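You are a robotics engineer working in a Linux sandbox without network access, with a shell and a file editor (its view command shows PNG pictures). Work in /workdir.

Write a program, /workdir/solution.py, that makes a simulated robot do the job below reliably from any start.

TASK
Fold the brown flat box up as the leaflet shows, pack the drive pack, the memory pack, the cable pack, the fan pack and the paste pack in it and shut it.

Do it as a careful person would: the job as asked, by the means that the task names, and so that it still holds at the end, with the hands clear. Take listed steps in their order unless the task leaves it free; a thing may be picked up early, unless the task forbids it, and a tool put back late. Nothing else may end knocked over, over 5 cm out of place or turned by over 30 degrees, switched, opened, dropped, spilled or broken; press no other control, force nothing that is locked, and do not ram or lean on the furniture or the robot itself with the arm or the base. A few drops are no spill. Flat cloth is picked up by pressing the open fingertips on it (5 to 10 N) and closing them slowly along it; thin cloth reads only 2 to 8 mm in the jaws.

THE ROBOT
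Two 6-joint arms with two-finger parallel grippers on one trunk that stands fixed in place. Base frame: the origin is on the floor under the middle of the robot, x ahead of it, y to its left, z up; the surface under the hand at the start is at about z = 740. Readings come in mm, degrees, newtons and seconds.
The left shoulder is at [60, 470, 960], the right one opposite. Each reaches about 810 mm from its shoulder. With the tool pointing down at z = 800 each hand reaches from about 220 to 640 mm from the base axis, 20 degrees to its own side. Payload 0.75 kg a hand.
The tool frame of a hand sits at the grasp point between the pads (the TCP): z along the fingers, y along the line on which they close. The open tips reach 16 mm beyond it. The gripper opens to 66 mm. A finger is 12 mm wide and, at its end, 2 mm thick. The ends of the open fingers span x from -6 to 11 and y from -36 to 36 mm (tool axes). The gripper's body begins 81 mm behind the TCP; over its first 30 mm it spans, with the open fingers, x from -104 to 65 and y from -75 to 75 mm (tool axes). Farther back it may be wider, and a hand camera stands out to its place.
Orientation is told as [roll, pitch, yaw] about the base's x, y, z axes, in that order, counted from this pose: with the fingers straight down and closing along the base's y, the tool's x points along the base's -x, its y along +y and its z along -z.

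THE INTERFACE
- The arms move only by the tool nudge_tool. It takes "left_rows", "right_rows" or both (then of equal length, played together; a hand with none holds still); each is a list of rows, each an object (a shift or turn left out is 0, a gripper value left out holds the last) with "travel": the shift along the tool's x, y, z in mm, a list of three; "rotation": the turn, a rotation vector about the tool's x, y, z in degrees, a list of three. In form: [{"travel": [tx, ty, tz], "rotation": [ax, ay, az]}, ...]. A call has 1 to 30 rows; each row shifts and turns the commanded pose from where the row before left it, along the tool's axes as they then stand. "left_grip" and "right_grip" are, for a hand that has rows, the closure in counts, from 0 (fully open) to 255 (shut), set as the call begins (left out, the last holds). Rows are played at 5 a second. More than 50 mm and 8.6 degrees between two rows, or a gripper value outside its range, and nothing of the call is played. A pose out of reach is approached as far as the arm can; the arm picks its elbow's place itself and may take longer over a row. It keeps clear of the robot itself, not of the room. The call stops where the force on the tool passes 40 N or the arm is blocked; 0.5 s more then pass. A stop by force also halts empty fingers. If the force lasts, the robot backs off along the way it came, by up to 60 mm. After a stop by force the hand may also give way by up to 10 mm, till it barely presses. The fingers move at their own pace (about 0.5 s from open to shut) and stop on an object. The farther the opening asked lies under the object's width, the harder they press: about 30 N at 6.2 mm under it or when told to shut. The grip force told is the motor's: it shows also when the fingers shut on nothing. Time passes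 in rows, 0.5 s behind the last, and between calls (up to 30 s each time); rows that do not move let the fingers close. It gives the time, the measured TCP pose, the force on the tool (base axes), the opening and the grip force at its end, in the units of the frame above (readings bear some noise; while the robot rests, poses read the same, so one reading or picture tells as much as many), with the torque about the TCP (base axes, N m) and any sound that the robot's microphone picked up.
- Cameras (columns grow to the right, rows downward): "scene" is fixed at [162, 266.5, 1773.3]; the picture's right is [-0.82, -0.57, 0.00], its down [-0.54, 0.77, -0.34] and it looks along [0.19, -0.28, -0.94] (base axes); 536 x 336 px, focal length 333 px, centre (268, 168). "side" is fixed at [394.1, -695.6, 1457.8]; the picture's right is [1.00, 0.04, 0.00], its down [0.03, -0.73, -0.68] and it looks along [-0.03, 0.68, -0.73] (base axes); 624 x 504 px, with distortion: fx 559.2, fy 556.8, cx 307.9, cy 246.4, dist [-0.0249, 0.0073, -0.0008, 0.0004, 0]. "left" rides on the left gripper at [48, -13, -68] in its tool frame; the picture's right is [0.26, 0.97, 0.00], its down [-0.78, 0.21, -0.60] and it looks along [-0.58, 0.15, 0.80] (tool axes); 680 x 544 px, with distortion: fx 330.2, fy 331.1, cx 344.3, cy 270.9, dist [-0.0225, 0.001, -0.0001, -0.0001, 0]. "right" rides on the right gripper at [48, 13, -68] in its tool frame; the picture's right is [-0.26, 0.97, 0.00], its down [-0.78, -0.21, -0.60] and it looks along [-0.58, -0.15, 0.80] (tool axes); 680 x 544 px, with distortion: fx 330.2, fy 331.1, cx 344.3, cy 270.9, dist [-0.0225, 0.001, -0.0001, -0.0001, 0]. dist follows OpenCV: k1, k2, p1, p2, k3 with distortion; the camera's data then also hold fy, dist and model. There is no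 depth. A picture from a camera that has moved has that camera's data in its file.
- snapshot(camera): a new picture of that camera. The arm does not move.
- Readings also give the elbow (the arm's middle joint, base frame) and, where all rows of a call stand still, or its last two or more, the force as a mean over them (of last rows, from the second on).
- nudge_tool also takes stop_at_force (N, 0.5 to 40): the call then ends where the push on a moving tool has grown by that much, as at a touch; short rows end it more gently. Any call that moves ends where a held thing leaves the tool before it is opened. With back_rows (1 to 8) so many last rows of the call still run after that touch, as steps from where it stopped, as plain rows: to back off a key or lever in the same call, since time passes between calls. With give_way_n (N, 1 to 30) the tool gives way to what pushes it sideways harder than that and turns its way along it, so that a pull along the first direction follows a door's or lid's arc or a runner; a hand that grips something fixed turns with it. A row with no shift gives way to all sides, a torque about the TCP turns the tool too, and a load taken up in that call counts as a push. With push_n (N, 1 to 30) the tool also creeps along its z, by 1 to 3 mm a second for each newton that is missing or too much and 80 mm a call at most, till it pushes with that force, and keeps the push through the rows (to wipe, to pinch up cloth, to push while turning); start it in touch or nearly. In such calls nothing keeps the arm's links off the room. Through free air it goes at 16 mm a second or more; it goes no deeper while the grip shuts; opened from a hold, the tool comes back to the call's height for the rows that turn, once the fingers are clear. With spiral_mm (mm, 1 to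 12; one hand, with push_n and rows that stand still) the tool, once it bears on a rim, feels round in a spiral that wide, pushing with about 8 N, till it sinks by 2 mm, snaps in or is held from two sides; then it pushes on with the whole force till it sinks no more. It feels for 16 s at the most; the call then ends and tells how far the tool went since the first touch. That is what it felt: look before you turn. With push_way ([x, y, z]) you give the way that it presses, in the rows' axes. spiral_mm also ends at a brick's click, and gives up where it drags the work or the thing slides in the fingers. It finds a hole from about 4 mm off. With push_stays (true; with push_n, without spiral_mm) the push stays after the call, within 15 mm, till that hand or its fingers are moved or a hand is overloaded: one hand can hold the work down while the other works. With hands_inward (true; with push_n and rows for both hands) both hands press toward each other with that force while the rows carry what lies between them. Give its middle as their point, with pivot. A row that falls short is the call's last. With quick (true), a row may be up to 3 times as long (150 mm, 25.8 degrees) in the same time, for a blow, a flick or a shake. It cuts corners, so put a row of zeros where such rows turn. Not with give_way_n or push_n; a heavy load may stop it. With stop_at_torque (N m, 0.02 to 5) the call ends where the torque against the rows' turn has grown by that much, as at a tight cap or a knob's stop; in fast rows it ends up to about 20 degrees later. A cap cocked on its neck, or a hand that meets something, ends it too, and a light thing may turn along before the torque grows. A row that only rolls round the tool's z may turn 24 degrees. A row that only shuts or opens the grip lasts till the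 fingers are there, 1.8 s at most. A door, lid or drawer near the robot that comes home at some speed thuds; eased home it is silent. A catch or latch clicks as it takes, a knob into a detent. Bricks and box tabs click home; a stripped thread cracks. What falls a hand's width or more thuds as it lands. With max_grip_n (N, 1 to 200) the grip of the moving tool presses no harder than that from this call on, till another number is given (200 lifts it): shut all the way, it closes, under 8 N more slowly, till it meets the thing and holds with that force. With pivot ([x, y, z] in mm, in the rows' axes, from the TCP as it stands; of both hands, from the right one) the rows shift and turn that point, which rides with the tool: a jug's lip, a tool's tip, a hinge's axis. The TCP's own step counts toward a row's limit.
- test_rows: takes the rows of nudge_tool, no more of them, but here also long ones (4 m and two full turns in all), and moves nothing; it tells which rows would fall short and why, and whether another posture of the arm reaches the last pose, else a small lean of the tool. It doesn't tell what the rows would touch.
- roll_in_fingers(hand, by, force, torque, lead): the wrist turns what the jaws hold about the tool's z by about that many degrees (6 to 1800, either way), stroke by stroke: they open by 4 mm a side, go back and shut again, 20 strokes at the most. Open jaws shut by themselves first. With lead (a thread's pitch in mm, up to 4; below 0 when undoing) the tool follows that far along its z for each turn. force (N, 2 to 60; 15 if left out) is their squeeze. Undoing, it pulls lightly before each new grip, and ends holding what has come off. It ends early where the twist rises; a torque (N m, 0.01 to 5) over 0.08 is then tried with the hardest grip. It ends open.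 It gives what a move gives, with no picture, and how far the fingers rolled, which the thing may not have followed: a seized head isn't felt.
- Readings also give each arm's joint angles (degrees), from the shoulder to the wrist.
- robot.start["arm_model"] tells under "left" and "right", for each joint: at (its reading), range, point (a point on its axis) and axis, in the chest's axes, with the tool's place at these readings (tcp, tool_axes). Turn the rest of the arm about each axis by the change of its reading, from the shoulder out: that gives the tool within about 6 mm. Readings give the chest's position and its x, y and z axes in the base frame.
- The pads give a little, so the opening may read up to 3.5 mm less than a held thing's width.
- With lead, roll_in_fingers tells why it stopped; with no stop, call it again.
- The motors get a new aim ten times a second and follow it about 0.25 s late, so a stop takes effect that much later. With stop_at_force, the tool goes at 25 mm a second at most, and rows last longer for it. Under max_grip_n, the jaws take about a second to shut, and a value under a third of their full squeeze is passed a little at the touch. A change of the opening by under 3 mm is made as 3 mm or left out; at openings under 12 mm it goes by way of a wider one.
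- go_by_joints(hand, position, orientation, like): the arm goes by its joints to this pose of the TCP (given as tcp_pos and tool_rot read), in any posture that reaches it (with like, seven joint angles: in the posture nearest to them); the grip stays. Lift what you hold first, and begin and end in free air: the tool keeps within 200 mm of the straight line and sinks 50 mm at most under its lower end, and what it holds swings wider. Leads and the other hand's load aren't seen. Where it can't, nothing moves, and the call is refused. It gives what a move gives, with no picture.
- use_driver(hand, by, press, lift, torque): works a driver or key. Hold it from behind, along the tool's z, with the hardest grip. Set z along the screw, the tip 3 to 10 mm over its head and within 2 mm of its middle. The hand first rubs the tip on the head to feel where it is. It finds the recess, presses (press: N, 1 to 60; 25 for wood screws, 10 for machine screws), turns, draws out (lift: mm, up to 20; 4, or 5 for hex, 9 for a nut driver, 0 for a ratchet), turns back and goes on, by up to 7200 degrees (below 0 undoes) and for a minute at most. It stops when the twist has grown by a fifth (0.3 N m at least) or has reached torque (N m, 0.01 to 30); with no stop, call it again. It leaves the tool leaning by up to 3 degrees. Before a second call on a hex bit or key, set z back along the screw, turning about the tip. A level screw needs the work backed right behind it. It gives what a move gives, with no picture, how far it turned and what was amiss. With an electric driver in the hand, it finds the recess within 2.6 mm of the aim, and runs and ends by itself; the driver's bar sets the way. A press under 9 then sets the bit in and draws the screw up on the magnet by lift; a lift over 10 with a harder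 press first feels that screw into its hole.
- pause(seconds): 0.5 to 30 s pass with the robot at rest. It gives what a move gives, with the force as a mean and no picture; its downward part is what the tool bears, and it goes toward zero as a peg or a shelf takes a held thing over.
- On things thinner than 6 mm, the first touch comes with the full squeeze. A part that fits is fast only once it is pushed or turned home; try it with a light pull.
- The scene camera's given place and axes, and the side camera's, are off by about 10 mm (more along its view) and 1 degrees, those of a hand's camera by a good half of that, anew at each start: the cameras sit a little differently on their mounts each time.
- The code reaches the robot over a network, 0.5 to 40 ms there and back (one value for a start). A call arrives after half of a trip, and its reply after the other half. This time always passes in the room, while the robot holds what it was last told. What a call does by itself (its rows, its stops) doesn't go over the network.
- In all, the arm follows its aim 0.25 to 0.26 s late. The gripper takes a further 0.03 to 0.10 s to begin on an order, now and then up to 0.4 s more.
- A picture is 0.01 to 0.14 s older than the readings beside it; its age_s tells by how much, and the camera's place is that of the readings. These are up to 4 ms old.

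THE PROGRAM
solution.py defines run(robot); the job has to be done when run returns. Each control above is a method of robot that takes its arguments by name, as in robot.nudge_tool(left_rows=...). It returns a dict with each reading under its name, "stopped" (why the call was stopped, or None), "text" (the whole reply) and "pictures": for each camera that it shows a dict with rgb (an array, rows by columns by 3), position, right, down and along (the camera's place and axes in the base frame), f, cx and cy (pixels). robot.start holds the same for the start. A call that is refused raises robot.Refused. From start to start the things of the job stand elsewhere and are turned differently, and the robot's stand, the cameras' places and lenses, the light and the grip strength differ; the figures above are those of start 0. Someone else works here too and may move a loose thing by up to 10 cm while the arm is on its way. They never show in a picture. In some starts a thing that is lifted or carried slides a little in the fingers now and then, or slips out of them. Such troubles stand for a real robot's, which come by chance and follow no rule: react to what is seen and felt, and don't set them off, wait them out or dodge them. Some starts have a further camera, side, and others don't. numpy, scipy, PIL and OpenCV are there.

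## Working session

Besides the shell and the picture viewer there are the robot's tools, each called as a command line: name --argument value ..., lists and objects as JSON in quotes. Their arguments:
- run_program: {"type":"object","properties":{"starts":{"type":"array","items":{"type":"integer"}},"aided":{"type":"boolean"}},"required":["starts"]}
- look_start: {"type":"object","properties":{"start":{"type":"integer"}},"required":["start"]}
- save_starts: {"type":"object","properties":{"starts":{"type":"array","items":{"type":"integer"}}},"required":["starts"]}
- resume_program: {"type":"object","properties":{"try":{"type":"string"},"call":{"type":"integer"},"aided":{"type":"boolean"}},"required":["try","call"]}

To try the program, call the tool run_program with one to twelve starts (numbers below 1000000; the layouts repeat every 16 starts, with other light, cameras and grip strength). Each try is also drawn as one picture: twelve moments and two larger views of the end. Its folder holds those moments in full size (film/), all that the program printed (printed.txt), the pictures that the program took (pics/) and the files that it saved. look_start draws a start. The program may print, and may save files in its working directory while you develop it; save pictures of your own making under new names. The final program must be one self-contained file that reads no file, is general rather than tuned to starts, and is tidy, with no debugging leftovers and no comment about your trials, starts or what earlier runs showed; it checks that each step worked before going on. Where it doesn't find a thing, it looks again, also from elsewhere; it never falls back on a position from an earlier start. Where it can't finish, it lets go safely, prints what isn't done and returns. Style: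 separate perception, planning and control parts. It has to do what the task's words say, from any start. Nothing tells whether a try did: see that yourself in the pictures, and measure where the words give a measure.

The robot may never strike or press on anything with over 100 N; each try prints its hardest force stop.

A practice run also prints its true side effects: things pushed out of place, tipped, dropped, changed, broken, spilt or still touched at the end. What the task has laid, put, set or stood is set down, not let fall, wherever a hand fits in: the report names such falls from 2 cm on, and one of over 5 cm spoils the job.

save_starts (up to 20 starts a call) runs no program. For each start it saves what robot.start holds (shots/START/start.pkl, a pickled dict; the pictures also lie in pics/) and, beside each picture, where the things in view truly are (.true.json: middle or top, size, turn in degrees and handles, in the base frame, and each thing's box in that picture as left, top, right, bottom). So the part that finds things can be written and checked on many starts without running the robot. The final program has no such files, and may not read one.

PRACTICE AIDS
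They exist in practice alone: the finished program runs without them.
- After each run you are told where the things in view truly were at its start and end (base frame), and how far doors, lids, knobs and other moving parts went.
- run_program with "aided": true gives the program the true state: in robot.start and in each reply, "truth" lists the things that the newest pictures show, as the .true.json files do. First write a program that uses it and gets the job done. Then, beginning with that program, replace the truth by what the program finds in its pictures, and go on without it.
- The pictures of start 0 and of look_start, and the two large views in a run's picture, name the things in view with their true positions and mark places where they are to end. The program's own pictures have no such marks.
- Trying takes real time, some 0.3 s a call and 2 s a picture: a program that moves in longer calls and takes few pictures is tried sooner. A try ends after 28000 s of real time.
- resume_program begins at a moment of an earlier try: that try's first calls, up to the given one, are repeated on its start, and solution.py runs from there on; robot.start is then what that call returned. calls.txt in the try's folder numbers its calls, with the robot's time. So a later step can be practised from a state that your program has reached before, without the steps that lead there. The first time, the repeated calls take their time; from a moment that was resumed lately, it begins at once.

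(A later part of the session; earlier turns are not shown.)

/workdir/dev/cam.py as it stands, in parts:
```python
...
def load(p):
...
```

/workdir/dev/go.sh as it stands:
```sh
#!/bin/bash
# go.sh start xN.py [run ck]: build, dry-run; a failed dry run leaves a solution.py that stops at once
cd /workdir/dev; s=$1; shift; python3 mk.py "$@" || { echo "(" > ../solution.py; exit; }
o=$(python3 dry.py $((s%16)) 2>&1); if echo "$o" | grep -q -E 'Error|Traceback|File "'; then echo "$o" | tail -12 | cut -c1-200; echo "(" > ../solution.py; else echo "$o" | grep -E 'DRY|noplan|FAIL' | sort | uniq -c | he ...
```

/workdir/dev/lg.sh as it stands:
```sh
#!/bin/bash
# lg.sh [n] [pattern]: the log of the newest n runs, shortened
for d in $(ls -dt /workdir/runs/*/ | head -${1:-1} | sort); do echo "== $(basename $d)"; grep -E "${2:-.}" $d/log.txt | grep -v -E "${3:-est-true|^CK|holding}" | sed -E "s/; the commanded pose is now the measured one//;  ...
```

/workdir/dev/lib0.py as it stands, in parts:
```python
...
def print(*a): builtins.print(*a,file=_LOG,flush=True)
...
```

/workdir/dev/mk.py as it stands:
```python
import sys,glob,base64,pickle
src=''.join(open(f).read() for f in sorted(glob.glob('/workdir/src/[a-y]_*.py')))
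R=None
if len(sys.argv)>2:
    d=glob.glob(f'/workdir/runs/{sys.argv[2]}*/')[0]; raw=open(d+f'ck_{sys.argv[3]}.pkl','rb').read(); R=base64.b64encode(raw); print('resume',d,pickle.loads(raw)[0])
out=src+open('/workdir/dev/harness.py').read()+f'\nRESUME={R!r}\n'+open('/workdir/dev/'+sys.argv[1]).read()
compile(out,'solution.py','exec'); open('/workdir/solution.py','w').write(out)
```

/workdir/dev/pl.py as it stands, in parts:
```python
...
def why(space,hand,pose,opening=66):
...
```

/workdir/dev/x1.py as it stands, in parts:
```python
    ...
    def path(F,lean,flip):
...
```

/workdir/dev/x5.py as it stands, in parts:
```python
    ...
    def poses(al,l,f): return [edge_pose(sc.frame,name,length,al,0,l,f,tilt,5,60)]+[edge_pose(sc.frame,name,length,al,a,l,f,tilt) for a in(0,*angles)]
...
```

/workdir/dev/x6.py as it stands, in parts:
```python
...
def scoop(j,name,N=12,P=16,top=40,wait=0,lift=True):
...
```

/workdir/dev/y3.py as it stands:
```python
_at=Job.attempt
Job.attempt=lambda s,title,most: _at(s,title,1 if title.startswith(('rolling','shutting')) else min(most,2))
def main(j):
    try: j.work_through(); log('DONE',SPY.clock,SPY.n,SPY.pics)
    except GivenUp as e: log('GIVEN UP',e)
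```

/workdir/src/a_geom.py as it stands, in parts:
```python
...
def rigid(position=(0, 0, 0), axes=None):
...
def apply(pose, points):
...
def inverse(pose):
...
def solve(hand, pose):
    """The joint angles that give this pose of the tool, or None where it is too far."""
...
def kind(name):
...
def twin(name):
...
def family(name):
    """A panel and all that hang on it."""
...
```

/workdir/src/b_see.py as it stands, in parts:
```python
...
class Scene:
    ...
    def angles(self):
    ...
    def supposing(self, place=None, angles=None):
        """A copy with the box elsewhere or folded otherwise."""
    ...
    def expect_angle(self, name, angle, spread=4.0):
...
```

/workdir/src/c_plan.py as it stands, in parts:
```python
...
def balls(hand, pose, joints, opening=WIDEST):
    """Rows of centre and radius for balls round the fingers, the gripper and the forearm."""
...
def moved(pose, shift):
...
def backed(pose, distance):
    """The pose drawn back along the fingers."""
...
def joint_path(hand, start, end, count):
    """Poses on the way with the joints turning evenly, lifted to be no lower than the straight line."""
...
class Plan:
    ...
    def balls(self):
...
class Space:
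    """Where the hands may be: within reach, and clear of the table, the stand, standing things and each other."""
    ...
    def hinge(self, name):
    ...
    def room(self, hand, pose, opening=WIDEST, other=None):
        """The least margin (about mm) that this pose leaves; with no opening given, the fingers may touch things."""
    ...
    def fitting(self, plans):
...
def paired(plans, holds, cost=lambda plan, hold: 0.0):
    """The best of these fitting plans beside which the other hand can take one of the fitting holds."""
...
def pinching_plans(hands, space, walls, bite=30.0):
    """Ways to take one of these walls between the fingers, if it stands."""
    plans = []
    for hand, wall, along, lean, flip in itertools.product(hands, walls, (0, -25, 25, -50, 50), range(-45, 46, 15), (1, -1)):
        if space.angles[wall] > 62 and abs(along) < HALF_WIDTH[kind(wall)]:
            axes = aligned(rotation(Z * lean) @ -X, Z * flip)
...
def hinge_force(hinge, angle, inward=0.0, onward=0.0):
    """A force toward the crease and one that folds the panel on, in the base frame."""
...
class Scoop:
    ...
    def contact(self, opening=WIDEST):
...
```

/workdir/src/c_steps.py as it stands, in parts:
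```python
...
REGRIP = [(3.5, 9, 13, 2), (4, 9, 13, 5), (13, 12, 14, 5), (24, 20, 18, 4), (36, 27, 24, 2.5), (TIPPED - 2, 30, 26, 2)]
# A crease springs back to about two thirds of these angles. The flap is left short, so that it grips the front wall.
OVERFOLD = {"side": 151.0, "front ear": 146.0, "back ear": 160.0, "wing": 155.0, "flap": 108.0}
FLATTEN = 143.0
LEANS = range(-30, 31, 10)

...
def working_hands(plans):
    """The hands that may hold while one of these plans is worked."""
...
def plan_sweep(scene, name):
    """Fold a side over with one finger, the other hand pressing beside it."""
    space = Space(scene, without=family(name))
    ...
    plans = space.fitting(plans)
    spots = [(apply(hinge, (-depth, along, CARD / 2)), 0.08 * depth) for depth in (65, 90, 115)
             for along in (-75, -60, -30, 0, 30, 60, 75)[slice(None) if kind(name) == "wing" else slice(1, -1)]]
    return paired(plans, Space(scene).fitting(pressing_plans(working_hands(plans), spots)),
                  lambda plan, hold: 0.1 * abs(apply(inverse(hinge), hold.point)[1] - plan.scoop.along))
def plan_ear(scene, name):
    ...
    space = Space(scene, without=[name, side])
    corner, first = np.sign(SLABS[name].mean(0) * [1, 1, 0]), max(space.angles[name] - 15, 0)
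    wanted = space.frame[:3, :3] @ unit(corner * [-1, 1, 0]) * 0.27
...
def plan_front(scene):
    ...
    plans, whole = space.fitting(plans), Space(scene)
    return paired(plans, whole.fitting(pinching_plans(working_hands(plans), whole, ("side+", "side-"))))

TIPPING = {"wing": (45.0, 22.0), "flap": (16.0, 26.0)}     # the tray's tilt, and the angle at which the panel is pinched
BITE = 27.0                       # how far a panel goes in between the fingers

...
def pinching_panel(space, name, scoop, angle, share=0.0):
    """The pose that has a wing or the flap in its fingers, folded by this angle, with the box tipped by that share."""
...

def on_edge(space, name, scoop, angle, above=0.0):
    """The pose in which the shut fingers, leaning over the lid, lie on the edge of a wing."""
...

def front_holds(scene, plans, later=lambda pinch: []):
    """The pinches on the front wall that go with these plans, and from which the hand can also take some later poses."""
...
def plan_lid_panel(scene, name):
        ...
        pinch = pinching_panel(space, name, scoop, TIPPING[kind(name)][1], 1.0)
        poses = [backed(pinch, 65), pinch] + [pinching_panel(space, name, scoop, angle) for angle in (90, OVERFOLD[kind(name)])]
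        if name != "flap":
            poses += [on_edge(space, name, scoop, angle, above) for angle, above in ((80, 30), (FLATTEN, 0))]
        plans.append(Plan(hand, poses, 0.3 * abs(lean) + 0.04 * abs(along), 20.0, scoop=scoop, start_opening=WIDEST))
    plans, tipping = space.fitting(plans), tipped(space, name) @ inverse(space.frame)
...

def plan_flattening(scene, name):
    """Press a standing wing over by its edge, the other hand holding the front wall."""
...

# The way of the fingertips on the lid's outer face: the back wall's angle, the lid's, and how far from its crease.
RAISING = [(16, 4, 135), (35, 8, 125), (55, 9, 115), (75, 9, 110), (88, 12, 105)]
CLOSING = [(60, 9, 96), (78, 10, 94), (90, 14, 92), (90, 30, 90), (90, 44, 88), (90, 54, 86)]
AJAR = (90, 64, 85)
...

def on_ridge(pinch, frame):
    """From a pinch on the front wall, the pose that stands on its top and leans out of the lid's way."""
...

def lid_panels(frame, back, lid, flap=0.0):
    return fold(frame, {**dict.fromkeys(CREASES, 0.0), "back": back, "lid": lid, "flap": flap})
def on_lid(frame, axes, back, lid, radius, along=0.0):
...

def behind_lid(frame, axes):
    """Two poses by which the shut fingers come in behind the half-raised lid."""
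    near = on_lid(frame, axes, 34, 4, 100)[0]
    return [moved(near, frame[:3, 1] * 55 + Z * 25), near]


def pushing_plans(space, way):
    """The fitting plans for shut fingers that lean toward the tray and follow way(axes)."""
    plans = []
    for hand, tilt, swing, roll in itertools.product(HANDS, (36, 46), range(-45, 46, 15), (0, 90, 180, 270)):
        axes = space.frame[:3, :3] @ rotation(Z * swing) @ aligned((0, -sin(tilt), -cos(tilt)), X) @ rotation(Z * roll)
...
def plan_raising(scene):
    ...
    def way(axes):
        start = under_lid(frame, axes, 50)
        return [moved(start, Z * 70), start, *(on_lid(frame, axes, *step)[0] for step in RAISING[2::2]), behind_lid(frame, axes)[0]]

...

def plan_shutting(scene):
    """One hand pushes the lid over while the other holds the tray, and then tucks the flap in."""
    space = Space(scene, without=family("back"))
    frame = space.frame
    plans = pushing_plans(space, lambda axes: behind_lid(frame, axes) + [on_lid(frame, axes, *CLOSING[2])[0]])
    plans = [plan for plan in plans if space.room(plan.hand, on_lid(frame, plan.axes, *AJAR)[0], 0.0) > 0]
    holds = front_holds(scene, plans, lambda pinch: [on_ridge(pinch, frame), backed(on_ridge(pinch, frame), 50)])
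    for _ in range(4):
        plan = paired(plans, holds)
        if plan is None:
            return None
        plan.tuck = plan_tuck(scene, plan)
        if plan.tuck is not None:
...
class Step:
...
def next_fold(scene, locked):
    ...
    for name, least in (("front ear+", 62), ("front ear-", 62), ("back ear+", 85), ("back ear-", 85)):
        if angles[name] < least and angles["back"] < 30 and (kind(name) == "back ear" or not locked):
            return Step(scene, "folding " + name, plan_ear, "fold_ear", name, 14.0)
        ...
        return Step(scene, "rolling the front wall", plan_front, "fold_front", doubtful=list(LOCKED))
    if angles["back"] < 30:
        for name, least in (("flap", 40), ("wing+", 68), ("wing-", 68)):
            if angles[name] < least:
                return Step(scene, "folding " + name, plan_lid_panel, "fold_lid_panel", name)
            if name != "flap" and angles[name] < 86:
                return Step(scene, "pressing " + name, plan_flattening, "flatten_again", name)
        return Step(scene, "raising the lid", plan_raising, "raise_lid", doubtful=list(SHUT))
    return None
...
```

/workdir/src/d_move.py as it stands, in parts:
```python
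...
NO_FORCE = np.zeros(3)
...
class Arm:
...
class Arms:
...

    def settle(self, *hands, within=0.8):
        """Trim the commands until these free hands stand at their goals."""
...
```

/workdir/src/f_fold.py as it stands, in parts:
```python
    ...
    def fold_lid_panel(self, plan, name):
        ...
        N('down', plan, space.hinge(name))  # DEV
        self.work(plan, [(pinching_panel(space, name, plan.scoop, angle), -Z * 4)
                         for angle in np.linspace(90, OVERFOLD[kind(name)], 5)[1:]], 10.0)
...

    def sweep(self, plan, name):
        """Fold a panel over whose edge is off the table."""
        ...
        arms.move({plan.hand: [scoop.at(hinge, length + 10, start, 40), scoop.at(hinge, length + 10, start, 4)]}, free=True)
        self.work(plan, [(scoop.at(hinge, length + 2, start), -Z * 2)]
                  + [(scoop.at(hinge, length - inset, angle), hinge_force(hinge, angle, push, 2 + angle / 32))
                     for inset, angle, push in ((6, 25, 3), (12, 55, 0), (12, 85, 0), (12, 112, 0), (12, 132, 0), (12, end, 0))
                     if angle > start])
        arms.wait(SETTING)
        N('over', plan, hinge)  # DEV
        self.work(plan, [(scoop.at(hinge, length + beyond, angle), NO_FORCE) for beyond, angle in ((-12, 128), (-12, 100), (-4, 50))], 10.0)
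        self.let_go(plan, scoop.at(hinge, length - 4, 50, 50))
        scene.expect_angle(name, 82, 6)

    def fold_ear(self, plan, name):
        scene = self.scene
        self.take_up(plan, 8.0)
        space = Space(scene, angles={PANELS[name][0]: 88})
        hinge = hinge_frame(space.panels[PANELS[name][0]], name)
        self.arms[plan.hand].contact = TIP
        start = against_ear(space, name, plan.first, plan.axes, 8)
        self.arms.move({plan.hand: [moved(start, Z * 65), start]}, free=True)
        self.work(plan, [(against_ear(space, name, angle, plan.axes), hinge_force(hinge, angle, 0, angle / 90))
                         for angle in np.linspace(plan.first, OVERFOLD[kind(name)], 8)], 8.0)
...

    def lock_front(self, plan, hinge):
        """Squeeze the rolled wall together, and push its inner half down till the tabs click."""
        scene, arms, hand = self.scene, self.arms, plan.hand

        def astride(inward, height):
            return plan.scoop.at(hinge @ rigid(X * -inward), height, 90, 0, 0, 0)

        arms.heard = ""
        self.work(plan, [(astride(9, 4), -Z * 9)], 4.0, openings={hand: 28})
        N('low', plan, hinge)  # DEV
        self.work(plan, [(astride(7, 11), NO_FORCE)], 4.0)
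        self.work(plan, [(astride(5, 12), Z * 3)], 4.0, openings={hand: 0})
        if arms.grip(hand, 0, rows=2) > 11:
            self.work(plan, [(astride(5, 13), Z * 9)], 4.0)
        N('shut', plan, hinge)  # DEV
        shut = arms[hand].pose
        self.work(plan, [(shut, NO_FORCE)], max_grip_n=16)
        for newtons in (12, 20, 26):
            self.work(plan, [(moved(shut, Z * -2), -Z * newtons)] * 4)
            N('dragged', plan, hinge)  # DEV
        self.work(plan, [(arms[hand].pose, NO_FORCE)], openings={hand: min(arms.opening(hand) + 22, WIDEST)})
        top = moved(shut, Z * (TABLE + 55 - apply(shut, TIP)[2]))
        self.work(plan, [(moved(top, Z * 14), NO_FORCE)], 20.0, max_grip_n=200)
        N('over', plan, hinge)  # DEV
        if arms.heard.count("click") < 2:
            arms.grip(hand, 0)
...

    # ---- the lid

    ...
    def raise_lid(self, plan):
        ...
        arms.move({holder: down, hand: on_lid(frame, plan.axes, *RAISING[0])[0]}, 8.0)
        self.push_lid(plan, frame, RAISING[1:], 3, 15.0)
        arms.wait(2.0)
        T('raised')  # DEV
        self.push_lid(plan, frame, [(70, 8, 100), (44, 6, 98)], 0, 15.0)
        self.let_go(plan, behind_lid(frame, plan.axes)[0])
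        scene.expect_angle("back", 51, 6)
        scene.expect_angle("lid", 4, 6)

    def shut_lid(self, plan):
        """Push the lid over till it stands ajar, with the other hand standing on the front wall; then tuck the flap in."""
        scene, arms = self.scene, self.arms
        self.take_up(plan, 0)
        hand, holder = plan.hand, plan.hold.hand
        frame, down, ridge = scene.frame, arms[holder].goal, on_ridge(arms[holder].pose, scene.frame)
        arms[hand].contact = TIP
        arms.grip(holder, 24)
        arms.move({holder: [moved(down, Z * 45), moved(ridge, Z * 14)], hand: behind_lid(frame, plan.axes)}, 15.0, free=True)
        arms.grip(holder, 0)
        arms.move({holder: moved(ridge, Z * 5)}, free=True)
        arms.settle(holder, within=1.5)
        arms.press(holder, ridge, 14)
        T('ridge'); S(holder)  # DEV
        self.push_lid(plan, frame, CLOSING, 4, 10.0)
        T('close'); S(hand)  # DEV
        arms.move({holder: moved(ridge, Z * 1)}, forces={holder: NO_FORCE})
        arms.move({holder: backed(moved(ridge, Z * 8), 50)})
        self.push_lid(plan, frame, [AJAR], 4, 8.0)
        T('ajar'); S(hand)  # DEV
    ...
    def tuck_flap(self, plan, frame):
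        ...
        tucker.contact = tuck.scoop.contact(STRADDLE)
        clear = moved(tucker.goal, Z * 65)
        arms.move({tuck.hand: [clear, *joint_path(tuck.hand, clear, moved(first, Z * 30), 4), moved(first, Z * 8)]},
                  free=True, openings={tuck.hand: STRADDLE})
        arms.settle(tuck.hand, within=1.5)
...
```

```bash
cd /workdir; python3 - <<'E'
import re
p='src/c_steps.py'; s=open(p).read()
def cut(s,a,b):
    i=s.index(a); j=s.index(b,i); return s[:i]+s[j:]
def rep(s,a,b):
    assert s.count(a)==1,(a,s.count(a)); return s.replace(a,b)
s=rep(s,'''# A crease springs back to about two thirds of these angles. The flap is left short, so that it grips the front wall.
OVERFOLD = {"side": 151.0, "front ear": 146.0, "back ear": 160.0, "wing": 155.0, "flap": 108.0}
FLATTEN = 143.0
''','''# A crease springs back to about two thirds of these angles.
OVERFOLD = {"side": 151.0, "front ear": 146.0, "back ear": 160.0, "wing": 156.0}
''')
s=rep(s,'''    spots = [(apply(hinge, (-depth, along, CARD / 2)), 0.08 * depth) for depth in (65, 90, 115)
             for along in (-75, -60, -30, 0, 30, 60, 75)[slice(None) if kind(name) == "wing" else slice(1, -1)]]
''','''    spots = [(apply(hinge, (-depth, along, CARD / 2)), 0.08 * depth) for depth in (65, 90, 115)
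             for along in np.linspace(-1, 1, 5) * (75 if kind(name) == "wing" else 60)]
''')
s=rep(s,'"""Fold a side over with one finger,','"""Fold a side or a wing over with one finger,')
s=rep(s,'first = np.sign(SLABS[name].mean(0) * [1, 1, 0]), max(space.angles[name] - 15, 0)','first = np.sign(SLABS[name].mean(0) * [1, 1, 0]), max(space.angles[name] - 15, min(space.angles[name], 0))')
s=rep(s,'''    return paired(plans, whole.fitting(pinching_plans(working_hands(plans), whole, ("side+", "side-"))))''','''    return paired(plans, whole.fitting(pinching_plans(working_hands(plans), whole, SIDES)),
                  lambda plan, hold: 1.5 * max(0, 87 - scene.angles[twin(hold.wall)]))''')
s=rep(s,'''BITE = 27.0 ''','''PINCH_FOLD = 108.0                # how far it is folded then; the flap is left at that, so that it grips the front wall
BITE = 27.0 ''')
s=cut(s,'def on_edge(','def front_holds(')
s=cut(s,'def plan_flattening(',"# The way of the fingertips on the lid's")
s=rep(s,'''for angle in (90, OVERFOLD[kind(name)])]
        if name != "flap":
            poses += [on_edge(space, name, scoop, angle, above) for angle, above in ((80, 30), (FLATTEN, 0))]
''','''for angle in (90, PINCH_FOLD)]
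''')
s=rep(s,'''CLOSING = [(60, 9, 96), (78, 10, 94), (90, 14, 92), (90, 30, 90), (90, 44, 88), (90, 54, 86)]''','''CLOSING = RAISING[:4] + [(90, 14, 96), (90, 30, 90), (90, 42, 88), (90, 50, 86)]''')
s=cut(s,'def on_ridge(','def lid_panels(')
s=rep(s,'''def behind_lid(frame, axes):
    """Two poses by which the shut fingers come in behind the half-raised lid."""
    near = on_lid(frame, axes, 34, 4, 100)[0]
    return [moved(near, frame[:3, 1] * 55 + Z * 25), near]
''','''def behind_lid(frame, axes):
    """The pose in which the shut fingers wait behind the half-raised lid."""
    return moved(on_lid(frame, axes, *RAISING[0])[0], frame[:3, 1] * 45 + Z * 10)


def from_under_lid(frame, pinch):
    """The poses by which a hand that pinches the front wall gets out from under the lid."""
    out = backed(pinch, 45)
    return [out, moved(out, frame[:3, 1] * -70 + Z * 25), moved(out, frame[:3, 1] * -70 + Z * 90)]
''')
s=rep(s,'for step in RAISING[2::2]), behind_lid(frame, axes)[0]]','for step in RAISING[2::2]), behind_lid(frame, axes)]')
i=s.index('def plan_shutting('); j=s.index('    for _ in range(4):',i)
s=s[:i]+'''def plan_shutting(scene):
    """One hand pushes the lid over while the other, leaning out of its way, holds the tray and then tucks the flap in."""
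    space = Space(scene, without=family("back"))
    frame = space.frame
    plans = pushing_plans(space, lambda axes: [behind_lid(frame, axes), on_lid(frame, axes, *CLOSING[4])[0]])
    plans = [plan for plan in plans if space.room(plan.hand, on_lid(frame, plan.axes, *AJAR)[0], 0.0) > 0]
    covered = Space(scene, None, dict(zip(("back", "lid"), CLOSING[-1])), without=set(PANELS) - set(family("back")))
    holds = front_holds(scene, plans, lambda pinch: from_under_lid(frame, pinch))
    for hold in holds:
        hold.room = min(hold.room, *(covered.room(hold.hand, pose, 24.0) for pose in hold.poses[:1] + hold.poses[2:]))
    holds = [hold for hold in holds if hold.room > 0]
'''+s[j:]
s=rep(s,'''        for name, least in (("flap", 40), ("wing+", 68), ("wing-", 68)):
            if angles[name] < least:
                return Step(scene, "folding " + name, plan_lid_panel, "fold_lid_panel", name)
            if name != "flap" and angles[name] < 86:
                return Step(scene, "pressing " + name, plan_flattening, "flatten_again", name)
''','''        for name, least in (("flap", 40), ("wing+", 20), ("wing-", 20)):
            if angles[name] < least:
                return Step(scene, "bending " + name, plan_lid_panel, "fold_lid_panel", name)
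            if name != "flap" and angles[name] < 85:
                return Step(scene, "raising " + name, plan_sweep, "sweep", name, 8.0)
''')
s=rep(s,'''    if angles["back"] < 30:
        for name, least''','''    if angles["back"] < 18:
        for name, least''')
s=rep(s,'angles["back"] < 30 and (kind','angles["back"] < 18 and (kind')
open(p,'w').write(s)

p='src/f_fold.py'; s=open(p).read()
i=s.index('        self.work(plan, [(pinching_panel(space, name, plan.scoop, angle), -Z * 4)'); j=s.index('    def sweep(')
s=s[:i]+'''        self.work(plan, [(pinching_panel(space, name, plan.scoop, PINCH_FOLD), -Z * 4)], 8.0)
        arms.wait(SETTING / 2)
        N('over', plan, space.hinge(name))  # DEV
        self.work(plan, [(pinching_panel(space, name, plan.scoop, 88), NO_FORCE)], 10.0)
        arms.grip(hand, 34)
        self.let_go(plan, backed(arms[hand].goal, 60))
        scene.expect_angle(name, 58, 8)

'''+s[j:]
i=s.index('        self.work(plan, [(scoop.at(hinge, length + 2, start), -Z * 2)]'); j=s.index('    def fold_ear(')
s=s[:i]+'''        self.work(plan, [(scoop.at(hinge, length + 2, start), -Z * 2)]
                  + [(scoop.at(hinge, length - inset, angle), hinge_force(hinge, angle, push, 2 + angle / 32))
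                     for inset, angle, push in ((6, 25, 3), (12, 55, 0), (12, 85, 0), (12, 112, 0), (12, 132, 0))
                     if angle > start])
        for newtons in (8, 13, 18, 23):
            self.work(plan, [(scoop.at(hinge, length - 12, end), hinge_force(hinge, end + 10, 0, newtons))] * 2)
            N('over %d' % newtons, plan, hinge)  # DEV
            x, _, z = apply(inverse(hinge) @ arms[plan.hand].pose, scoop.contact())
            if math.degrees(math.atan2(z - 4.5 * abs(sin(scoop.lean)), x)) > end - 4:
                break
        arms.wait(SETTING)
        self.work(plan, [(scoop.at(hinge, length + beyond, angle), NO_FORCE)
                         for beyond, angle in ((-12, 132), (-12, 100), (-4, 50))], 10.0)
        self.let_go(plan, scoop.at(hinge, length - 4, 50, 50))
        scene.expect_angle(name, 0.65 * (end - 16), 6)
        for ear in family(name)[1:]:
            scene.expect_angle(ear, -10, 8)

'''+s[j:]
i=s.index('        shut = arms[hand].pose\n'); j=s.index('    # ---- the lid')
s=s[:i]+'''        arms[hand].goal = arms[hand].pose
        self.work(plan, [(arms[hand].goal, NO_FORCE)], max_grip_n=16)
        for newtons in (12, 20, 26):
            arms.bear_down(hand, newtons)
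            N('dragged', plan, hinge)  # DEV
        top = moved(arms[hand].pose, Z * (TABLE + 55 - apply(arms[hand].pose, TIP)[2]))
        self.work(plan, [(arms[hand].pose, NO_FORCE)], openings={hand: min(arms.opening(hand) + 22, WIDEST)})
        self.work(plan, [(moved(top, Z * 14), NO_FORCE)], 20.0, max_grip_n=200)
        N('over', plan, hinge)  # DEV
        arms.grip(hand, 0)
        self.work(plan, [(top, -Z * 12)] + [(top, -Z * 24)] * 4, 8.0)
        N('pressed', plan, hinge)  # DEV
        self.let_go(plan, moved(top, Z * 30))
        self.locked = arms.heard.count("click") >= 2
        for name, angle in LOCKED.items():
            scene.expect_angle(name, angle, 1.5)

'''+s[j:]
s=rep(s,'''        self.push_lid(plan, frame, RAISING[1:], 3, 15.0)
        arms.wait(2.0)
''','''        arms.move({holder: down}, forces={holder: -Z * 12})
        self.push_lid(plan, frame, RAISING[1:], 3, 15.0)
        arms.wait(SETTING / 2)
''')
s=rep(s,'''        self.push_lid(plan, frame, [(70, 8, 100), (44, 6, 98)], 0, 15.0)
        self.let_go(plan, behind_lid(frame, plan.axes)[0])
        scene.expect_angle("back", 51, 6)
''','''        self.push_lid(plan, frame, RAISING[-2:0:-1], 0, 15.0)
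        self.let_go(plan, behind_lid(frame, plan.axes))
        scene.expect_angle("back", 42, 8)
''')
i=s.index('    def shut_lid('); j=s.index('        self.push_lid(plan, frame, [AJAR]')
s=s[:i]+'''    def shut_lid(self, plan):
        """Push the lid over till it stands ajar, the other hand holding the front wall as long as it can; then tuck."""
        scene, arms = self.scene, self.arms
        self.take_up(plan, 12)
        hand, holder, frame = plan.hand, plan.hold.hand, scene.frame
        arms[hand].contact = TIP
        self.push_lid(plan, frame, CLOSING[:1], 0, 15.0)
        self.push_lid(plan, frame, CLOSING[1:], 3, 10.0)
        T('close'); S(hand); S(holder)  # DEV
        shift = apply(arms[holder].pose, TIP) - apply(arms[holder].goal, TIP)
        frame = moved(frame, frame[:3, 1] * np.dot(shift, frame[:3, 1]))
        pinch = moved(arms[holder].goal, shift)
        arms.move({holder: pinch}, forces={holder: NO_FORCE})
        arms.move({holder: from_under_lid(frame, pinch)}, 15.0, openings={holder: 24})
        T('left')  # DEV
'''+s[j:]
s=rep(s,'''        clear = moved(tucker.goal, Z * 65)
        arms.move({tuck.hand: [clear, *joint_path(tuck.hand, clear, moved(first, Z * 30), 4), moved(first, Z * 8)]},
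''','''        arms.move({tuck.hand: [*joint_path(tuck.hand, tucker.goal, moved(first, Z * 45), 4), moved(first, Z * 8)]},
''')
open(p,'w').write(s)

p='src/d_move.py'; s=open(p).read()
s=rep(s,'''    def settle(self,''','''    def bear_down(self, hand, newtons):
        """Lean on what the tool holds or meets, and follow it down until it gives way no more."""
        arm = self[hand]
        for _ in range(4):
            height = arm.pose[2, 3]
            self.move({hand: [moved(arm.goal, Z * (height - arm.goal[2, 3]))] * 3}, forces={hand: -Z * newtons})
            if height - arm.pose[2, 3] < 2:
                return

    def settle(self,''')
open(p,'w').write(s)
E
dev/go.sh 4 y3.py 054_start4 02; tail -40 /tmp/dry4/log.txt | cut -c1-150 | grep -E "^>>|DONE|GIVEN|carry"
```

```text
resume /workdir/runs/054_start4/ 82
      2 FAILED: there is no room for the hands
built
GIVEN UP moving for shutting the lid
```

```bash
cd /workdir; grep -E "^>>|DONE|GIVEN|carry|FAIL|^CK" /tmp/dry4/log.txt | cut -c1-150 | tail -14; cat > /tmp/t.py <<'E'
exec(open('/workdir/dev/pl.py').read())
fs=sorted(glob.glob('/tmp/dry4/ck_*.pkl'),key=os.path.getmtime); n,s=pickle.load(open(fs[-1],'rb')); vars(sc).update(s['scene']); print(sc.place)
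scene=sc
space = Space(scene, without=family("back")); frame=space.frame
plans = pushing_plans(space, lambda axes: [behind_lid(frame, axes), on_lid(frame, axes, *CLOSING[4])[0]])
print(len(plans),[p.hand for p in plans[:3]])
plans = [plan for plan in plans if space.room(plan.hand, on_lid(frame, plan.axes, *AJAR)[0], 0.0) > 0]
print(len(plans))
covered = Space(scene, None, dict(zip(("back", "lid"), CLOSING[-1])), without=set(PANELS) - set(family("back")))
holds = front_holds(scene, plans, lambda pinch: from_under_lid(frame, pinch))
for h in holds:
    print(h.hand,apply(inverse(frame),h.point),frame[:3,:3].T@h.poses[0][:3,2]*100,round(h.room),[why(covered,h.hand,p,24.) for p in h.poses[:1]+h.poses[2:]])
E
python3 /tmp/t.py | cut -c1-170 | awk 'NR<4 || /-?7[01]\.? / ' | head -30
```

```text
>> raising wing- worth 14.5
CK 16 371
>> raising the lid worth 39.6
CK 17 392
CK 18 406
CK 19 422
CK 20 436
CK 21 450
CK 22 468
FAILED: there is no room for the hands
CK 23 477
FAILED: there is no room for the hands
CK 24 486
GIVEN UP moving for shutting the lid
[418. -70.   0.]
34 ['left', 'left', 'left']
28
right [  0. -83.  39.] [ 71.   0. -71.] 3 ['thing22 -34', 'thing9 -18', 'stand 3', 'stand 54']
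right [-25. -83.  39.] [ 71.   0. -71.] 20 ['thing24 -43', 'thing3 -10', 'stand 42', 'jnt4 67']
right [-50. -83.  39.] [ 71.   0. -71.] 17 ['thing4 -12', 'thing3 8', 'stand 17', 'jnt4 72']
right [  0. -83.  39.] [ 71.   0. -71.] 13 ['thing25 -22', 'thing24 -32', 'thing16 53', 'jnt4 62']
right [ 25. -83.  39.] [ 71.   0. -71.] 10 ['thing25 -60', 'thing24 -39', 'thing16 10', 'jnt4 58']
right [-50. -83.  39.] [-71.   0. -71.] 10 ['thing25 -62', 'thing22 -46', 'thing14 2', 'jnt4 9']
right [ 50. -83.  39.] [ 71.   0. -71.] 10 ['thing25 -62', 'thing24 -39', 'thing16 2', 'jnt4 54']
right [ 25. -83.  39.] [ 71.   0. -71.] 3 ['thing25 -59', 'thing22 -43', 'thing10 26', 'stand 54']
```

```bash
cd /workdir; cat >> /tmp/t.py <<'E'
print('-----')
for h in holds:
    t=apply(inverse(frame),h.point); d=frame[:3,:3].T@h.poses[0][:3,2]
    if t[0]<-40 and d[0]>.4:
        own=balls(h.hand,h.poses[0],solve(h.hand,h.poses[0]),24.); dd,i=covered.things.query(own[:,:3]); k=np.argmin(dd-own[:,3])
        print('#',t,d*100,k,apply(inverse(frame),own[k,:3]),apply(inverse(frame),covered.things.data[i[k]]),(dd-own[:,3])[k],covered.angles['flap'])
E
python3 /tmp/t.py | grep '^#'
```

```text
# [-50. -83.  38.] [ 50.   0. -87.] 24 [-96. -43. 141.] [-96. -40. 142.] -18.542607302990234 58.0
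# [-50. -83.  39.] [ 71.   0. -71.] 4 [-94. -63.  99.] [-95. -48. 107.] -2.977118538735091 58.0
```

```bash
cd /workdir; python3 - <<'E'
def rep(s,a,b):
    assert s.count(a)==1,(a,s.count(a)); return s.replace(a,b)
p='src/c_steps.py'; s=open(p).read()
s=rep(s,"(90, 30, 90), (90, 42, 88), (90, 50, 86)]","(90, 30, 90), (90, 44, 88)]")
s=rep(s,"covered.room(hold.hand, pose, 24.0)","covered.room(hold.hand, pose, 18.0)")
open(p,'w').write(s)
p='src/c_plan.py'; s=open(p).read()
s=rep(s,"itertools.product(hands, walls, (0, -25, 25, -50, 50), range","itertools.product(hands, walls, (0, -25, 25, -50, 50, -62, 62), range")
s=rep(s,"abs(along) < HALF_WIDTH[kind(wall)]:","abs(along) < HALF_WIDTH[kind(wall)] - 10:")
open(p,'w').write(s)
p='src/f_fold.py'; s=open(p).read()
s=rep(s,"15.0, openings={holder: 24})","15.0, openings={holder: 20})")
open(p,'w').write(s)
E
cat > /tmp/t.py <<'E'
exec(open('/workdir/dev/pl.py').read())
fs=sorted(glob.glob('/tmp/dry4/ck_*.pkl'),key=os.path.getmtime); n,s=pickle.load(open(fs[-1],'rb')); vars(sc).update(s['scene']); print(sc.place)
def w(p,s):
    if p is None: return '--'.ljust(22)
    return ('%2.0f u%.0f l%.0f r%.0f t%.0f'%(p.worth,apply(inverse(s.frame),p.hold.point)[0],s.frame[:3,0]@p.hold.poses[0][:3,2]*100,p.hold.room,p.tuck.score)).ljust(22)
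for yaw in (14,7,0):
  for y in (-5,-45,-70,-110):
    o=[]
    for x in (400,418,436):
      s=sc.supposing(np.array([x,y,yaw],float),{}); o.append(w(plan_shutting(s),s))
    print(yaw,y,' | '.join(o))
E
time python3 /tmp/t.py
```

```text
[418. -70.   0.]
14 -5 24 u-62 l71 r10 t1     | 25 u-62 l71 r11 t1     | 25 u-62 l71 r11 t1    
14 -45 24 u-62 l71 r10 t1     | 25 u-62 l71 r11 t1     | 25 u-62 l71 r11 t1    
14 -70 24 u-62 l71 r10 t4     | 25 u-62 l71 r11 t1     | 25 u-62 l71 r11 t1    
14 -110 24 u-62 l71 r10 t11    | 25 u-62 l71 r11 t7     | 25 u-62 l71 r11 t3    
7 -5 --                     | 25 u-62 l71 r11 t1     | 25 u-62 l71 r11 t1    
7 -45 --                     | 25 u-62 l71 r11 t1     | 25 u-62 l71 r11 t1    
7 -70 --                     | 25 u-62 l71 r11 t1     | 25 u-62 l71 r11 t1    
7 -110 --                     | 25 u-62 l71 r11 t11    | 25 u-62 l71 r11 t7    
0 -5 --                     | 19 u-62 l71 r5 t2      | 25 u-62 l71 r11 t2    
0 -45 --                     | 19 u-62 l71 r5 t1      | 25 u-62 l71 r11 t1    
0 -70 --                     | 19 u-62 l71 r5 t5      | --                    
0 -110 --                     | 19 u-62 l71 r5 t12     | 25 u-62 l71 r11 t7    
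real	0m14.999s
user	0m14.759s
sys	0m0.104s
```

```bash
cd /workdir; dev/go.sh 4 y3.py 054_start4 02; grep -E "^>>|DONE|GIVEN|carry|FAIL" /tmp/dry4/log.txt | cut -c1-150 | tail -8
```

```text
resume /workdir/runs/054_start4/ 82
built
>> raising wing+ worth 16.6
>> bending wing- worth 35.3
>> move for raising wing- [418. -45.   7.] -> [418. -70.   0.] None
carry right side- [418. -45.   7.] -> [418. -70.   0.] 20.0 0.0
>> raising wing- worth 14.5
>> raising the lid worth 39.6
>> shutting the lid worth 19.2
DONE 597.7 507 100
```

resume_program --try "054_start4" --call 82 --aided true

```text
start 4: the program ran to its end; ended at 427 s after 184 calls; force stops 0; side effects: none; picture: runs/057_start4/film.png
truly, at the start (base frame, mm): brown flat box middle [464.0, -95.0, 741.0], turned -5.0 degrees; drive pack middle [498.0, 401.0, 748.0], turned -138.0 degrees; brown flat box inside top [464.0, -94.0, 743.0], turned -5.0 degrees; memory pack middle [316.0, 278.0, 748.0], turned -121.0 degrees; cable pack middle [511.0, -416.0, 749.0], turned 41.0 degrees; fan pack middle [403.0, -420.0, 749.0], turned 151.0 degrees; paste pack middle [371.0, 415.0, 749.0], turned 127.0 degrees; brown flat box left front ear middle [326.0, -195.0, 741.0], turned to -0.0 degrees (shut 90.0, open 0.0); brown flat box left side middle [336.0, -83.0, 741.0], turned to 0.0 degrees (shut 90.0, open 0.0); brown flat box left lid wing middle [368.0, 139.0, 741.0], turned to 0.0 degrees (shut 90.0, open 0.0); brown flat box left back ear middle [347.0, 29.0, 741.0], turned to 0.0 degrees (shut 90.0, open 0.0); brown flat box front wall middle [453.0, -208.0, 741.0], turned to -0.0 degrees (shut 90.0, open 0.0); brown flat box wall top middle [450.0, -238.0, 741.0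], turned to -0.0 degrees (shut 90.0, open 0.0); brown flat box inner wall middle [448.0, -267.0, 741.0], turned to -0.0 degrees (shut 90.0, open 0.0); brown flat box back wall middle [475.0, 17.0, 741.0], turned to -0.0 degrees (shut 90.0, open 0.0); brown flat box lid middle [485.0, 125.0, 741.0], turned to 0.0 degrees (shut 90.0, open 0.0)
truly, at the end (base frame, mm): brown flat box middle [418.0, -49.0, 741.0], turned 8.0 degrees; drive pack middle [498.0, 401.0, 748.0], turned -138.0 degrees; brown flat box inside top [417.0, -47.0, 743.0], turned 8.0 degrees; memory pack middle [324.0, 501.0, 748.0], turned -83.0 degrees; cable pack middle [511.0, -416.0, 749.0], turned 41.0 degrees; fan pack middle [403.0, -420.0, 749.0], turned 151.0 degrees; paste pack middle [371.0, 415.0, 749.0], turned 127.0 degrees; brown flat box left front ear middle [357.0, -144.0, 770.0], turned to 85.7 degrees (shut 90.0, open 0.0); brown flat box left back ear middle [333.0, 21.0, 770.0], turned to 94.0 degrees (shut 90.0, open 0.0); brown flat box inner wall middle [431.0, -144.0, 798.0], turned to 53.6 degrees (shut 90.0, open 0.0); brown flat box wall top middle [435.0, -169.0, 784.0], turned to 55.3 degrees (shut 90.0, open 0.0); brown flat box left lid wing middle [270.0, 157.0, 742.0], turned to 0.6 degrees (shut 90.0, open 0.0); brown flat box left side middle [316.0, -63.0, 768.0], turned to 86.9 degrees (shut 90.0, open 0.0); brown flat box lid middle [387.0, 170.0, 742.0], turned to -1.6 degrees (shut 90.0, open 0.0); brown flat box back wall middle [402.0, 64.0, 742.0], turned to 1.3 degrees (shut 90.0, open 0.0); brown flat box front wall middle [432.0, -152.0, 761.0], turned to 48.0 degrees (shut 90.0, open 0.0)
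truly, parts that move: brown flat box left front ear turns from 90 (shut) to 0 (open) degrees: -0 at the start, -66.2 to 147.1 on the way, 85.7 at the end; brown flat box left side turns from 90 (shut) to 0 (open) degrees: 0 at the start, 0 to 157.2 on the way, 86.9 at the end; brown flat box left lid wing turns from 90 (shut) to 0 (open) degrees: 0 at the start, 0 to 0.6 on the way, 0.6 at the end; brown flat box left back ear turns from 90 (shut) to 0 (open) degrees: 0 at the start, -66.1 to 160.9 on the way, 94 at the end; brown flat box front wall turns from 90 (shut) to 0 (open) degrees: -0 at the start, -0 to 90.5 on the way, 48 at the end; brown flat box wall top turns from 90 (shut) to 0 (open) degrees: -0 at the start, -0 to 97.5 on the way, 55.3 at the end; brown flat box inner wall turns from 90 (shut) to 0 (open) degrees: -0 at the start, -0 to 92.7 on the way, 53.6 at the end; brown flat box back wall turns from 90 (shut) to 0 (open) degrees: -0 at the start, -0 to 3.4 on the way, 1.3 at the end
```

```bash
cd /workdir; W=170 dev/lg.sh 1 . 'est-true|^CK|holding|room|^see|gripped|^pick| ear tip|folding'
```

```text
== 057_start4
>> raising side+ worth 13.6
[92] over 8 tip(r38,140° y-59) F4,13 w66/0 | (431, -43,-9, 0) -side=46 +bear=-11 +fear=-11 +side=140
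[93] over 13 tip(r38,143° y-59) F12,14 w66/0 | (431, -43,-9, 0) -side=46 +bear=-19 +fear=-20 +side=144
[94] over 18 tip(r38,147° y-59) F13,15 w66/0 | (431, -43,-9, 0) -side=46 +bear=-29 +fear=-29 +side=148
[103] t=182 SURVEY true [430. -44. -10.] was [-0.7 -0.4 0.3] fit [-1.2 -1.5 0.4] side-=46 | unseen ['side+']
>> raising side- worth 16.2
[114] over 8 tip(r35,142° y-0) F14,20 w66/1 | (432, -44,-10, 0) -bear=-27 -fear=-27 -side=147 +fear=-35 +side=92
[123] t=221 SURVEY true [432. -45. -10.] was [-3.6 -0.8 0.3] fit [-2.1 -1.4 -0.5] back ear-=-34 front ear-=-34 side-=91 | unseen []
carry right side- [429.9 -46.4 -10.5] -> [418. -45. 7.] 20.0 0.9
[139] t=238 SURVEY true [420. -46. 7.] was [-3.8 0.6 -0.4] fit [-1.9 -2.7 0.1] front ear-=-34 back ear-=-34 side-=87 back=1 | unseen []
[161] t=276 SURVEY true [419. -45. 8.] was [ 0.5 -3.8 -0.3] fit [-2.1 -2.1 -0.5] front ear-=-34 back ear-=-34 side-=87 lid=-1 | unseen ['front ear+']
[180] t=307 SURVEY true [418. -45. 7.] was [-1.4 -6.8 0.4] fit [-2.1 -1.6 0.4] back ear-=-34 front ear-=86 side-=87 lid=-2 | unseen []
[202] t=339 SURVEY true [420. -46. 9.] was [-2. 1.4 -0.8] fit [-2.1 -1.5 -0.5] back ear-=-34 front ear-=86 side-=87 back=1 back ear+=90 | unseen []
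[222] t=371 SURVEY true [420. -48. 8.] was [-2.8 6. 0.1] fit [-2. -1.4 0.3] front ear-=86 back ear-=94 side-=87 back=1 | unseen []
>> rolling the front wall worth 37.2
[229] lifted tip(r135,3° y27) F0,3 w0/17 | (418, -50, 766, 8, 11) -bear=94 -fear=86 -side=76 +fear=84
[230] under tip(r109,3° y25) F3,3 w0/16 | (418, -47, 766, 10, 11) fwall=1 -bear=94 -fear=86 -side=76 +fear=84
[232] down tip(r103,18° y26) F5,-6 w0/17 | (417, -44,10, 0) fwall=15 innerwall=10 -bear=94 -fear=86 -side=87 +fear=84 walltop=11
[233] up tip(r89,87° y20) F4,1 w0/17 | (418, -43,10, 0) fwall=85 innerwall=6 -bear=94 -fear=89 -side=87 +fear=89 +side=86 walltop=7
[234] roll [-3. 0.5] tip(r31,108° y20) F7,5 w25/0 | (418, -43,10, 0) fwall=90 innerwall=12 -bear=94 -fear=90 -side=87 +fear=90 +side=86 walltop=16
[235] roll [-2.1 0.6] tip(r30,149° y15) F2,8 w51/2 | (419, -40,12, 0) fwall=90 innerwall=13 -bear=94 -fear=90 -side=87 +fear=92 +side=87 walltop=49
[236] roll [-1.4 1.1] tip(r30,-172° y15) F0,7 w51/2 | (419, -40,12, 0) fwall=90 innerwall=13 -bear=94 -fear=90 -side=89 +fear=93 +side=88 walltop=83
[237] roll [-1. 1.2] tip(r33,-145° y17) F2,8 w39/1 | (419, -41,11, 0) fwall=89 innerwall=27 -bear=94 -fear=90 -side=90 +fear=92 +side=90 walltop=98
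 !! 238 ['stopped in row 5 (right hand): the held thing left the tool']
[239] roll [-0.7 -0. ] tip(r34,-136° y18) F4,2 w32/2 | (419, -45,10, 0) fwall=88 innerwall=43 -bear=94 -fear=90 -side=89 +fear=90 +side=90 walltop=92
 !! 240 ['stopped in row 4 (right hand): the held thing left the tool']
[241] low tip(r11,146° y21) F2,6 w27/1 | (419, -45,10, 0) fwall=89 innerwall=63 -bear=94 -fear=90 -side=90 +fear=90 +side=90 walltop=96
[245] shut tip(r23,104° y21) F-6,-8 w18/18 | (420, -44, 753, 10, 6) bwall=3 fwall=89 innerwall=89 -bear=94 -fear=90 -side=91 +fear=90 +side=90 walltop=79
[247] dragged tip(r22,104° y20) F-1,-2 w18/13 | (419, -46, 753, 10, 6) bwall=3 fwall=89 innerwall=91 -bear=94 -fear=90 -side=91 +fear=90 +side=90 walltop=78
[251] dragged tip(r5,176° y23) F6,23 w18/13 | (417, -49,8, 0) fwall=89 innerwall=93 -bear=94 -fear=90 -side=88 +fear=90 +side=90 walltop=77
[252] dragged tip(r5,179° y23) F3,32 w18/13 | (417, -49,8, 0) fwall=89 innerwall=93 -bear=94 -fear=90 -side=88 +fear=90 +side=90 walltop=77
[254] over tip(r74,94° y26) F-1,-4 w40/0 | (418, -48,8, 0) fwall=51 innerwall=54 -bear=94 -fear=86 -side=86 +fear=89 +side=90 walltop=55
[256] pressed tip(r55,96° y22) F1,20 w0/17 | (418, -48,8, 0) fwall=51 innerwall=60 -bear=94 -fear=90 -side=89 +fear=89 +side=90 walltop=59
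[266] t=427 SURVEY true [418. -49. 8.] was [-0.6 0. 0.3] fit [-1.6 -1.3 -0. ] front ear-=86 back ear-=94 inner=54 ridge=55 side-=87 back=1 front=48 | unseen ['side+', 'fr
GIVEN UP rolling the front wall
```

```bash
cd /workdir; python3 - <<'E'
def rep(s,a,b):
    assert s.count(a)==1,(a,s.count(a)); return s.replace(a,b)
p='src/c_steps.py'; s=open(p).read()
s=rep(s,'{"side": 151.0,','{"side": 149.0,')
open(p,'w').write(s)
p='src/d_move.py'; s=open(p).read()
s=rep(s,'''            height = arm.pose[2, 3]
            self.move({hand: [moved(arm.goal, Z * (height - arm.goal[2, 3]))] * 3}, forces={hand: -Z * newtons})
''','''            height = arm.pose[2, 3]
            arm.goal = moved(arm.goal, Z * (height + 2.5 - arm.goal[2, 3]))
            self.move({hand: [moved(arm.goal, Z * -2.5)] * 3}, forces={hand: -Z * newtons})
''')
open(p,'w').write(s)
p='src/f_fold.py'; s=open(p).read()
i=s.index('    def lock_front('); j=s.index('        top = moved(arms[hand].pose, Z * (TABLE + 55')
s=s[:i]+'''    def lock_front(self, plan, hinge):
        """Squeeze the rolled wall together, rocking the hand to lift the tabs over the floor, and push them home."""
        scene, arms, hand = self.scene, self.arms, plan.hand

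        def astride(inward, height, tilt=0.0):
            return plan.scoop.at(hinge @ rigid(X * -inward), height, 90, 0, tilt, 0)

        arms.heard = ""
        self.work(plan, [(astride(9, 6), -Z * 7)], 4.0, openings={hand: 28})
        N('low', plan, hinge)  # DEV
        for _ in range(3):
            self.work(plan, [(astride(7, 15, -4), NO_FORCE)], 4.0, openings={hand: 26})
            self.work(plan, [(astride(5, 15, -4), NO_FORCE)] * 3, openings={hand: 0})
            N('shut', plan, hinge)  # DEV
            self.work(plan, [(astride(4, 15, 9), NO_FORCE)] * 3, 5.0)
            N('rocked', plan, hinge)  # DEV
            self.work(plan, [(astride(4, 15), -Z * 5)] * 2, 5.0)
            N('back', plan, hinge)  # DEV
            if arms.opening(hand) < 12.5:
                break
        self.work(plan, [(arms[hand].goal, -Z * 5)], max_grip_n=16)
        for newtons in (18, 26):
            arms.bear_down(hand, newtons)
            N('dragged', plan, hinge)  # DEV
'''+s[j:]
s=rep(s,'scene.expect_angle(ear, -10, 8)','scene.expect_angle(ear, -18, 12)')
open(p,'w').write(s)
E
grep ^CK runs/057_start4/log.txt | tail -3; dev/go.sh 4 y3.py 057_start4 09
```

```text
CK 08 202
CK 09 222
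CK 10 266
resume /workdir/runs/057_start4/ 222
built
```

resume_program --try "057_start4" --call 222 --aided true

```text
start 4: the program ran to its end; ended at 425 s after 43 calls; force stops 0; side effects: none; picture: runs/058_start4/film.png
truly, at the start (base frame, mm): brown flat box middle [464.0, -95.0, 741.0], turned -5.0 degrees; drive pack middle [498.0, 401.0, 748.0], turned -138.0 degrees; brown flat box inside top [464.0, -94.0, 743.0], turned -5.0 degrees; memory pack middle [316.0, 278.0, 748.0], turned -121.0 degrees; cable pack middle [511.0, -416.0, 749.0], turned 41.0 degrees; fan pack middle [403.0, -420.0, 749.0], turned 151.0 degrees; paste pack middle [371.0, 415.0, 749.0], turned 127.0 degrees; brown flat box left front ear middle [326.0, -195.0, 741.0], turned to -0.0 degrees (shut 90.0, open 0.0); brown flat box left side middle [336.0, -83.0, 741.0], turned to 0.0 degrees (shut 90.0, open 0.0); brown flat box left lid wing middle [368.0, 139.0, 741.0], turned to 0.0 degrees (shut 90.0, open 0.0); brown flat box left back ear middle [347.0, 29.0, 741.0], turned to 0.0 degrees (shut 90.0, open 0.0); brown flat box front wall middle [453.0, -208.0, 741.0], turned to -0.0 degrees (shut 90.0, open 0.0); brown flat box wall top middle [450.0, -238.0, 741.0], turned to -0.0 degrees (shut 90.0, open 0.0); brown flat box inner wall middle [448.0, -267.0, 741.0], turned to -0.0 degrees (shut 90.0, open 0.0); brown flat box back wall middle [475.0, 17.0, 741.0], turned to -0.0 degrees (shut 90.0, open 0.0); brown flat box lid middle [485.0, 125.0, 741.0], turned to 0.0 degrees (shut 90.0, open 0.0)
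truly, at the end (base frame, mm): brown flat box middle [418.0, -53.0, 741.0], turned 8.0 degrees; drive pack middle [498.0, 401.0, 748.0], turned -138.0 degrees; brown flat box inside top [417.0, -51.0, 743.0], turned 8.0 degrees; memory pack middle [324.0, 501.0, 748.0], turned -83.0 degrees; cable pack middle [511.0, -416.0, 749.0], turned 41.0 degrees; fan pack middle [403.0, -420.0, 749.0], turned 151.0 degrees; paste pack middle [371.0, 415.0, 749.0], turned 127.0 degrees; brown flat box left front ear middle [356.0, -145.0, 769.0], turned to 89.8 degrees (shut 90.0, open 0.0); brown flat box left back ear middle [334.0, 18.0, 769.0], turned to 94.0 degrees (shut 90.0, open 0.0); brown flat box wall top middle [429.0, -136.0, 796.0], turned to 70.1 degrees (shut 90.0, open 0.0); brown flat box left lid wing middle [272.0, 155.0, 742.0], turned to 0.0 degrees (shut 90.0, open 0.0); brown flat box left side middle [316.0, -66.0, 768.0], turned to 88.2 degrees (shut 90.0, open 0.0); brown flat box lid middle [389.0, 167.0, 742.0], turned to -1.8 degrees (shut 90.0, open 0.0); brown flat box inner wall middle [428.0, -131.0, 771.0], turned to 105.7 degrees (shut 90.0, open 0.0); brown flat box front wall middle [429.0, -139.0, 768.0], turned to 89.6 degrees (shut 90.0, open 0.0); brown flat box back wall middle [403.0, 59.0, 742.0], turned to 1.4 degrees (shut 90.0, open 0.0)
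truly, parts that move: brown flat box left front ear turns from 90 (shut) to 0 (open) degrees: -0 at the start, -66.2 to 147.1 on the way, 89.8 at the end; brown flat box left side turns from 90 (shut) to 0 (open) degrees: 0 at the start, 0 to 157.2 on the way, 88.2 at the end; brown flat box left lid wing turns from 90 (shut) to 0 (open) degrees: 0 at the start, 0 to 0 on the way, 0 at the end; brown flat box left back ear turns from 90 (shut) to 0 (open) degrees: 0 at the start, -66.1 to 160.9 on the way, 94 at the end; brown flat box front wall turns from 90 (shut) to 0 (open) degrees: -0 at the start, -0 to 90.5 on the way, 89.6 at the end; brown flat box wall top turns from 90 (shut) to 0 (open) degrees: -0 at the start, -0 to 97.6 on the way, 70.1 at the end; brown flat box inner wall turns from 90 (shut) to 0 (open) degrees: -0 at the start, -0 to 106.3 on the way, 105.7 at the end; brown flat box back wall turns from 90 (shut) to 0 (open) degrees: -0 at the start, -0 to 2.1 on the way, 1.4 at the end
```

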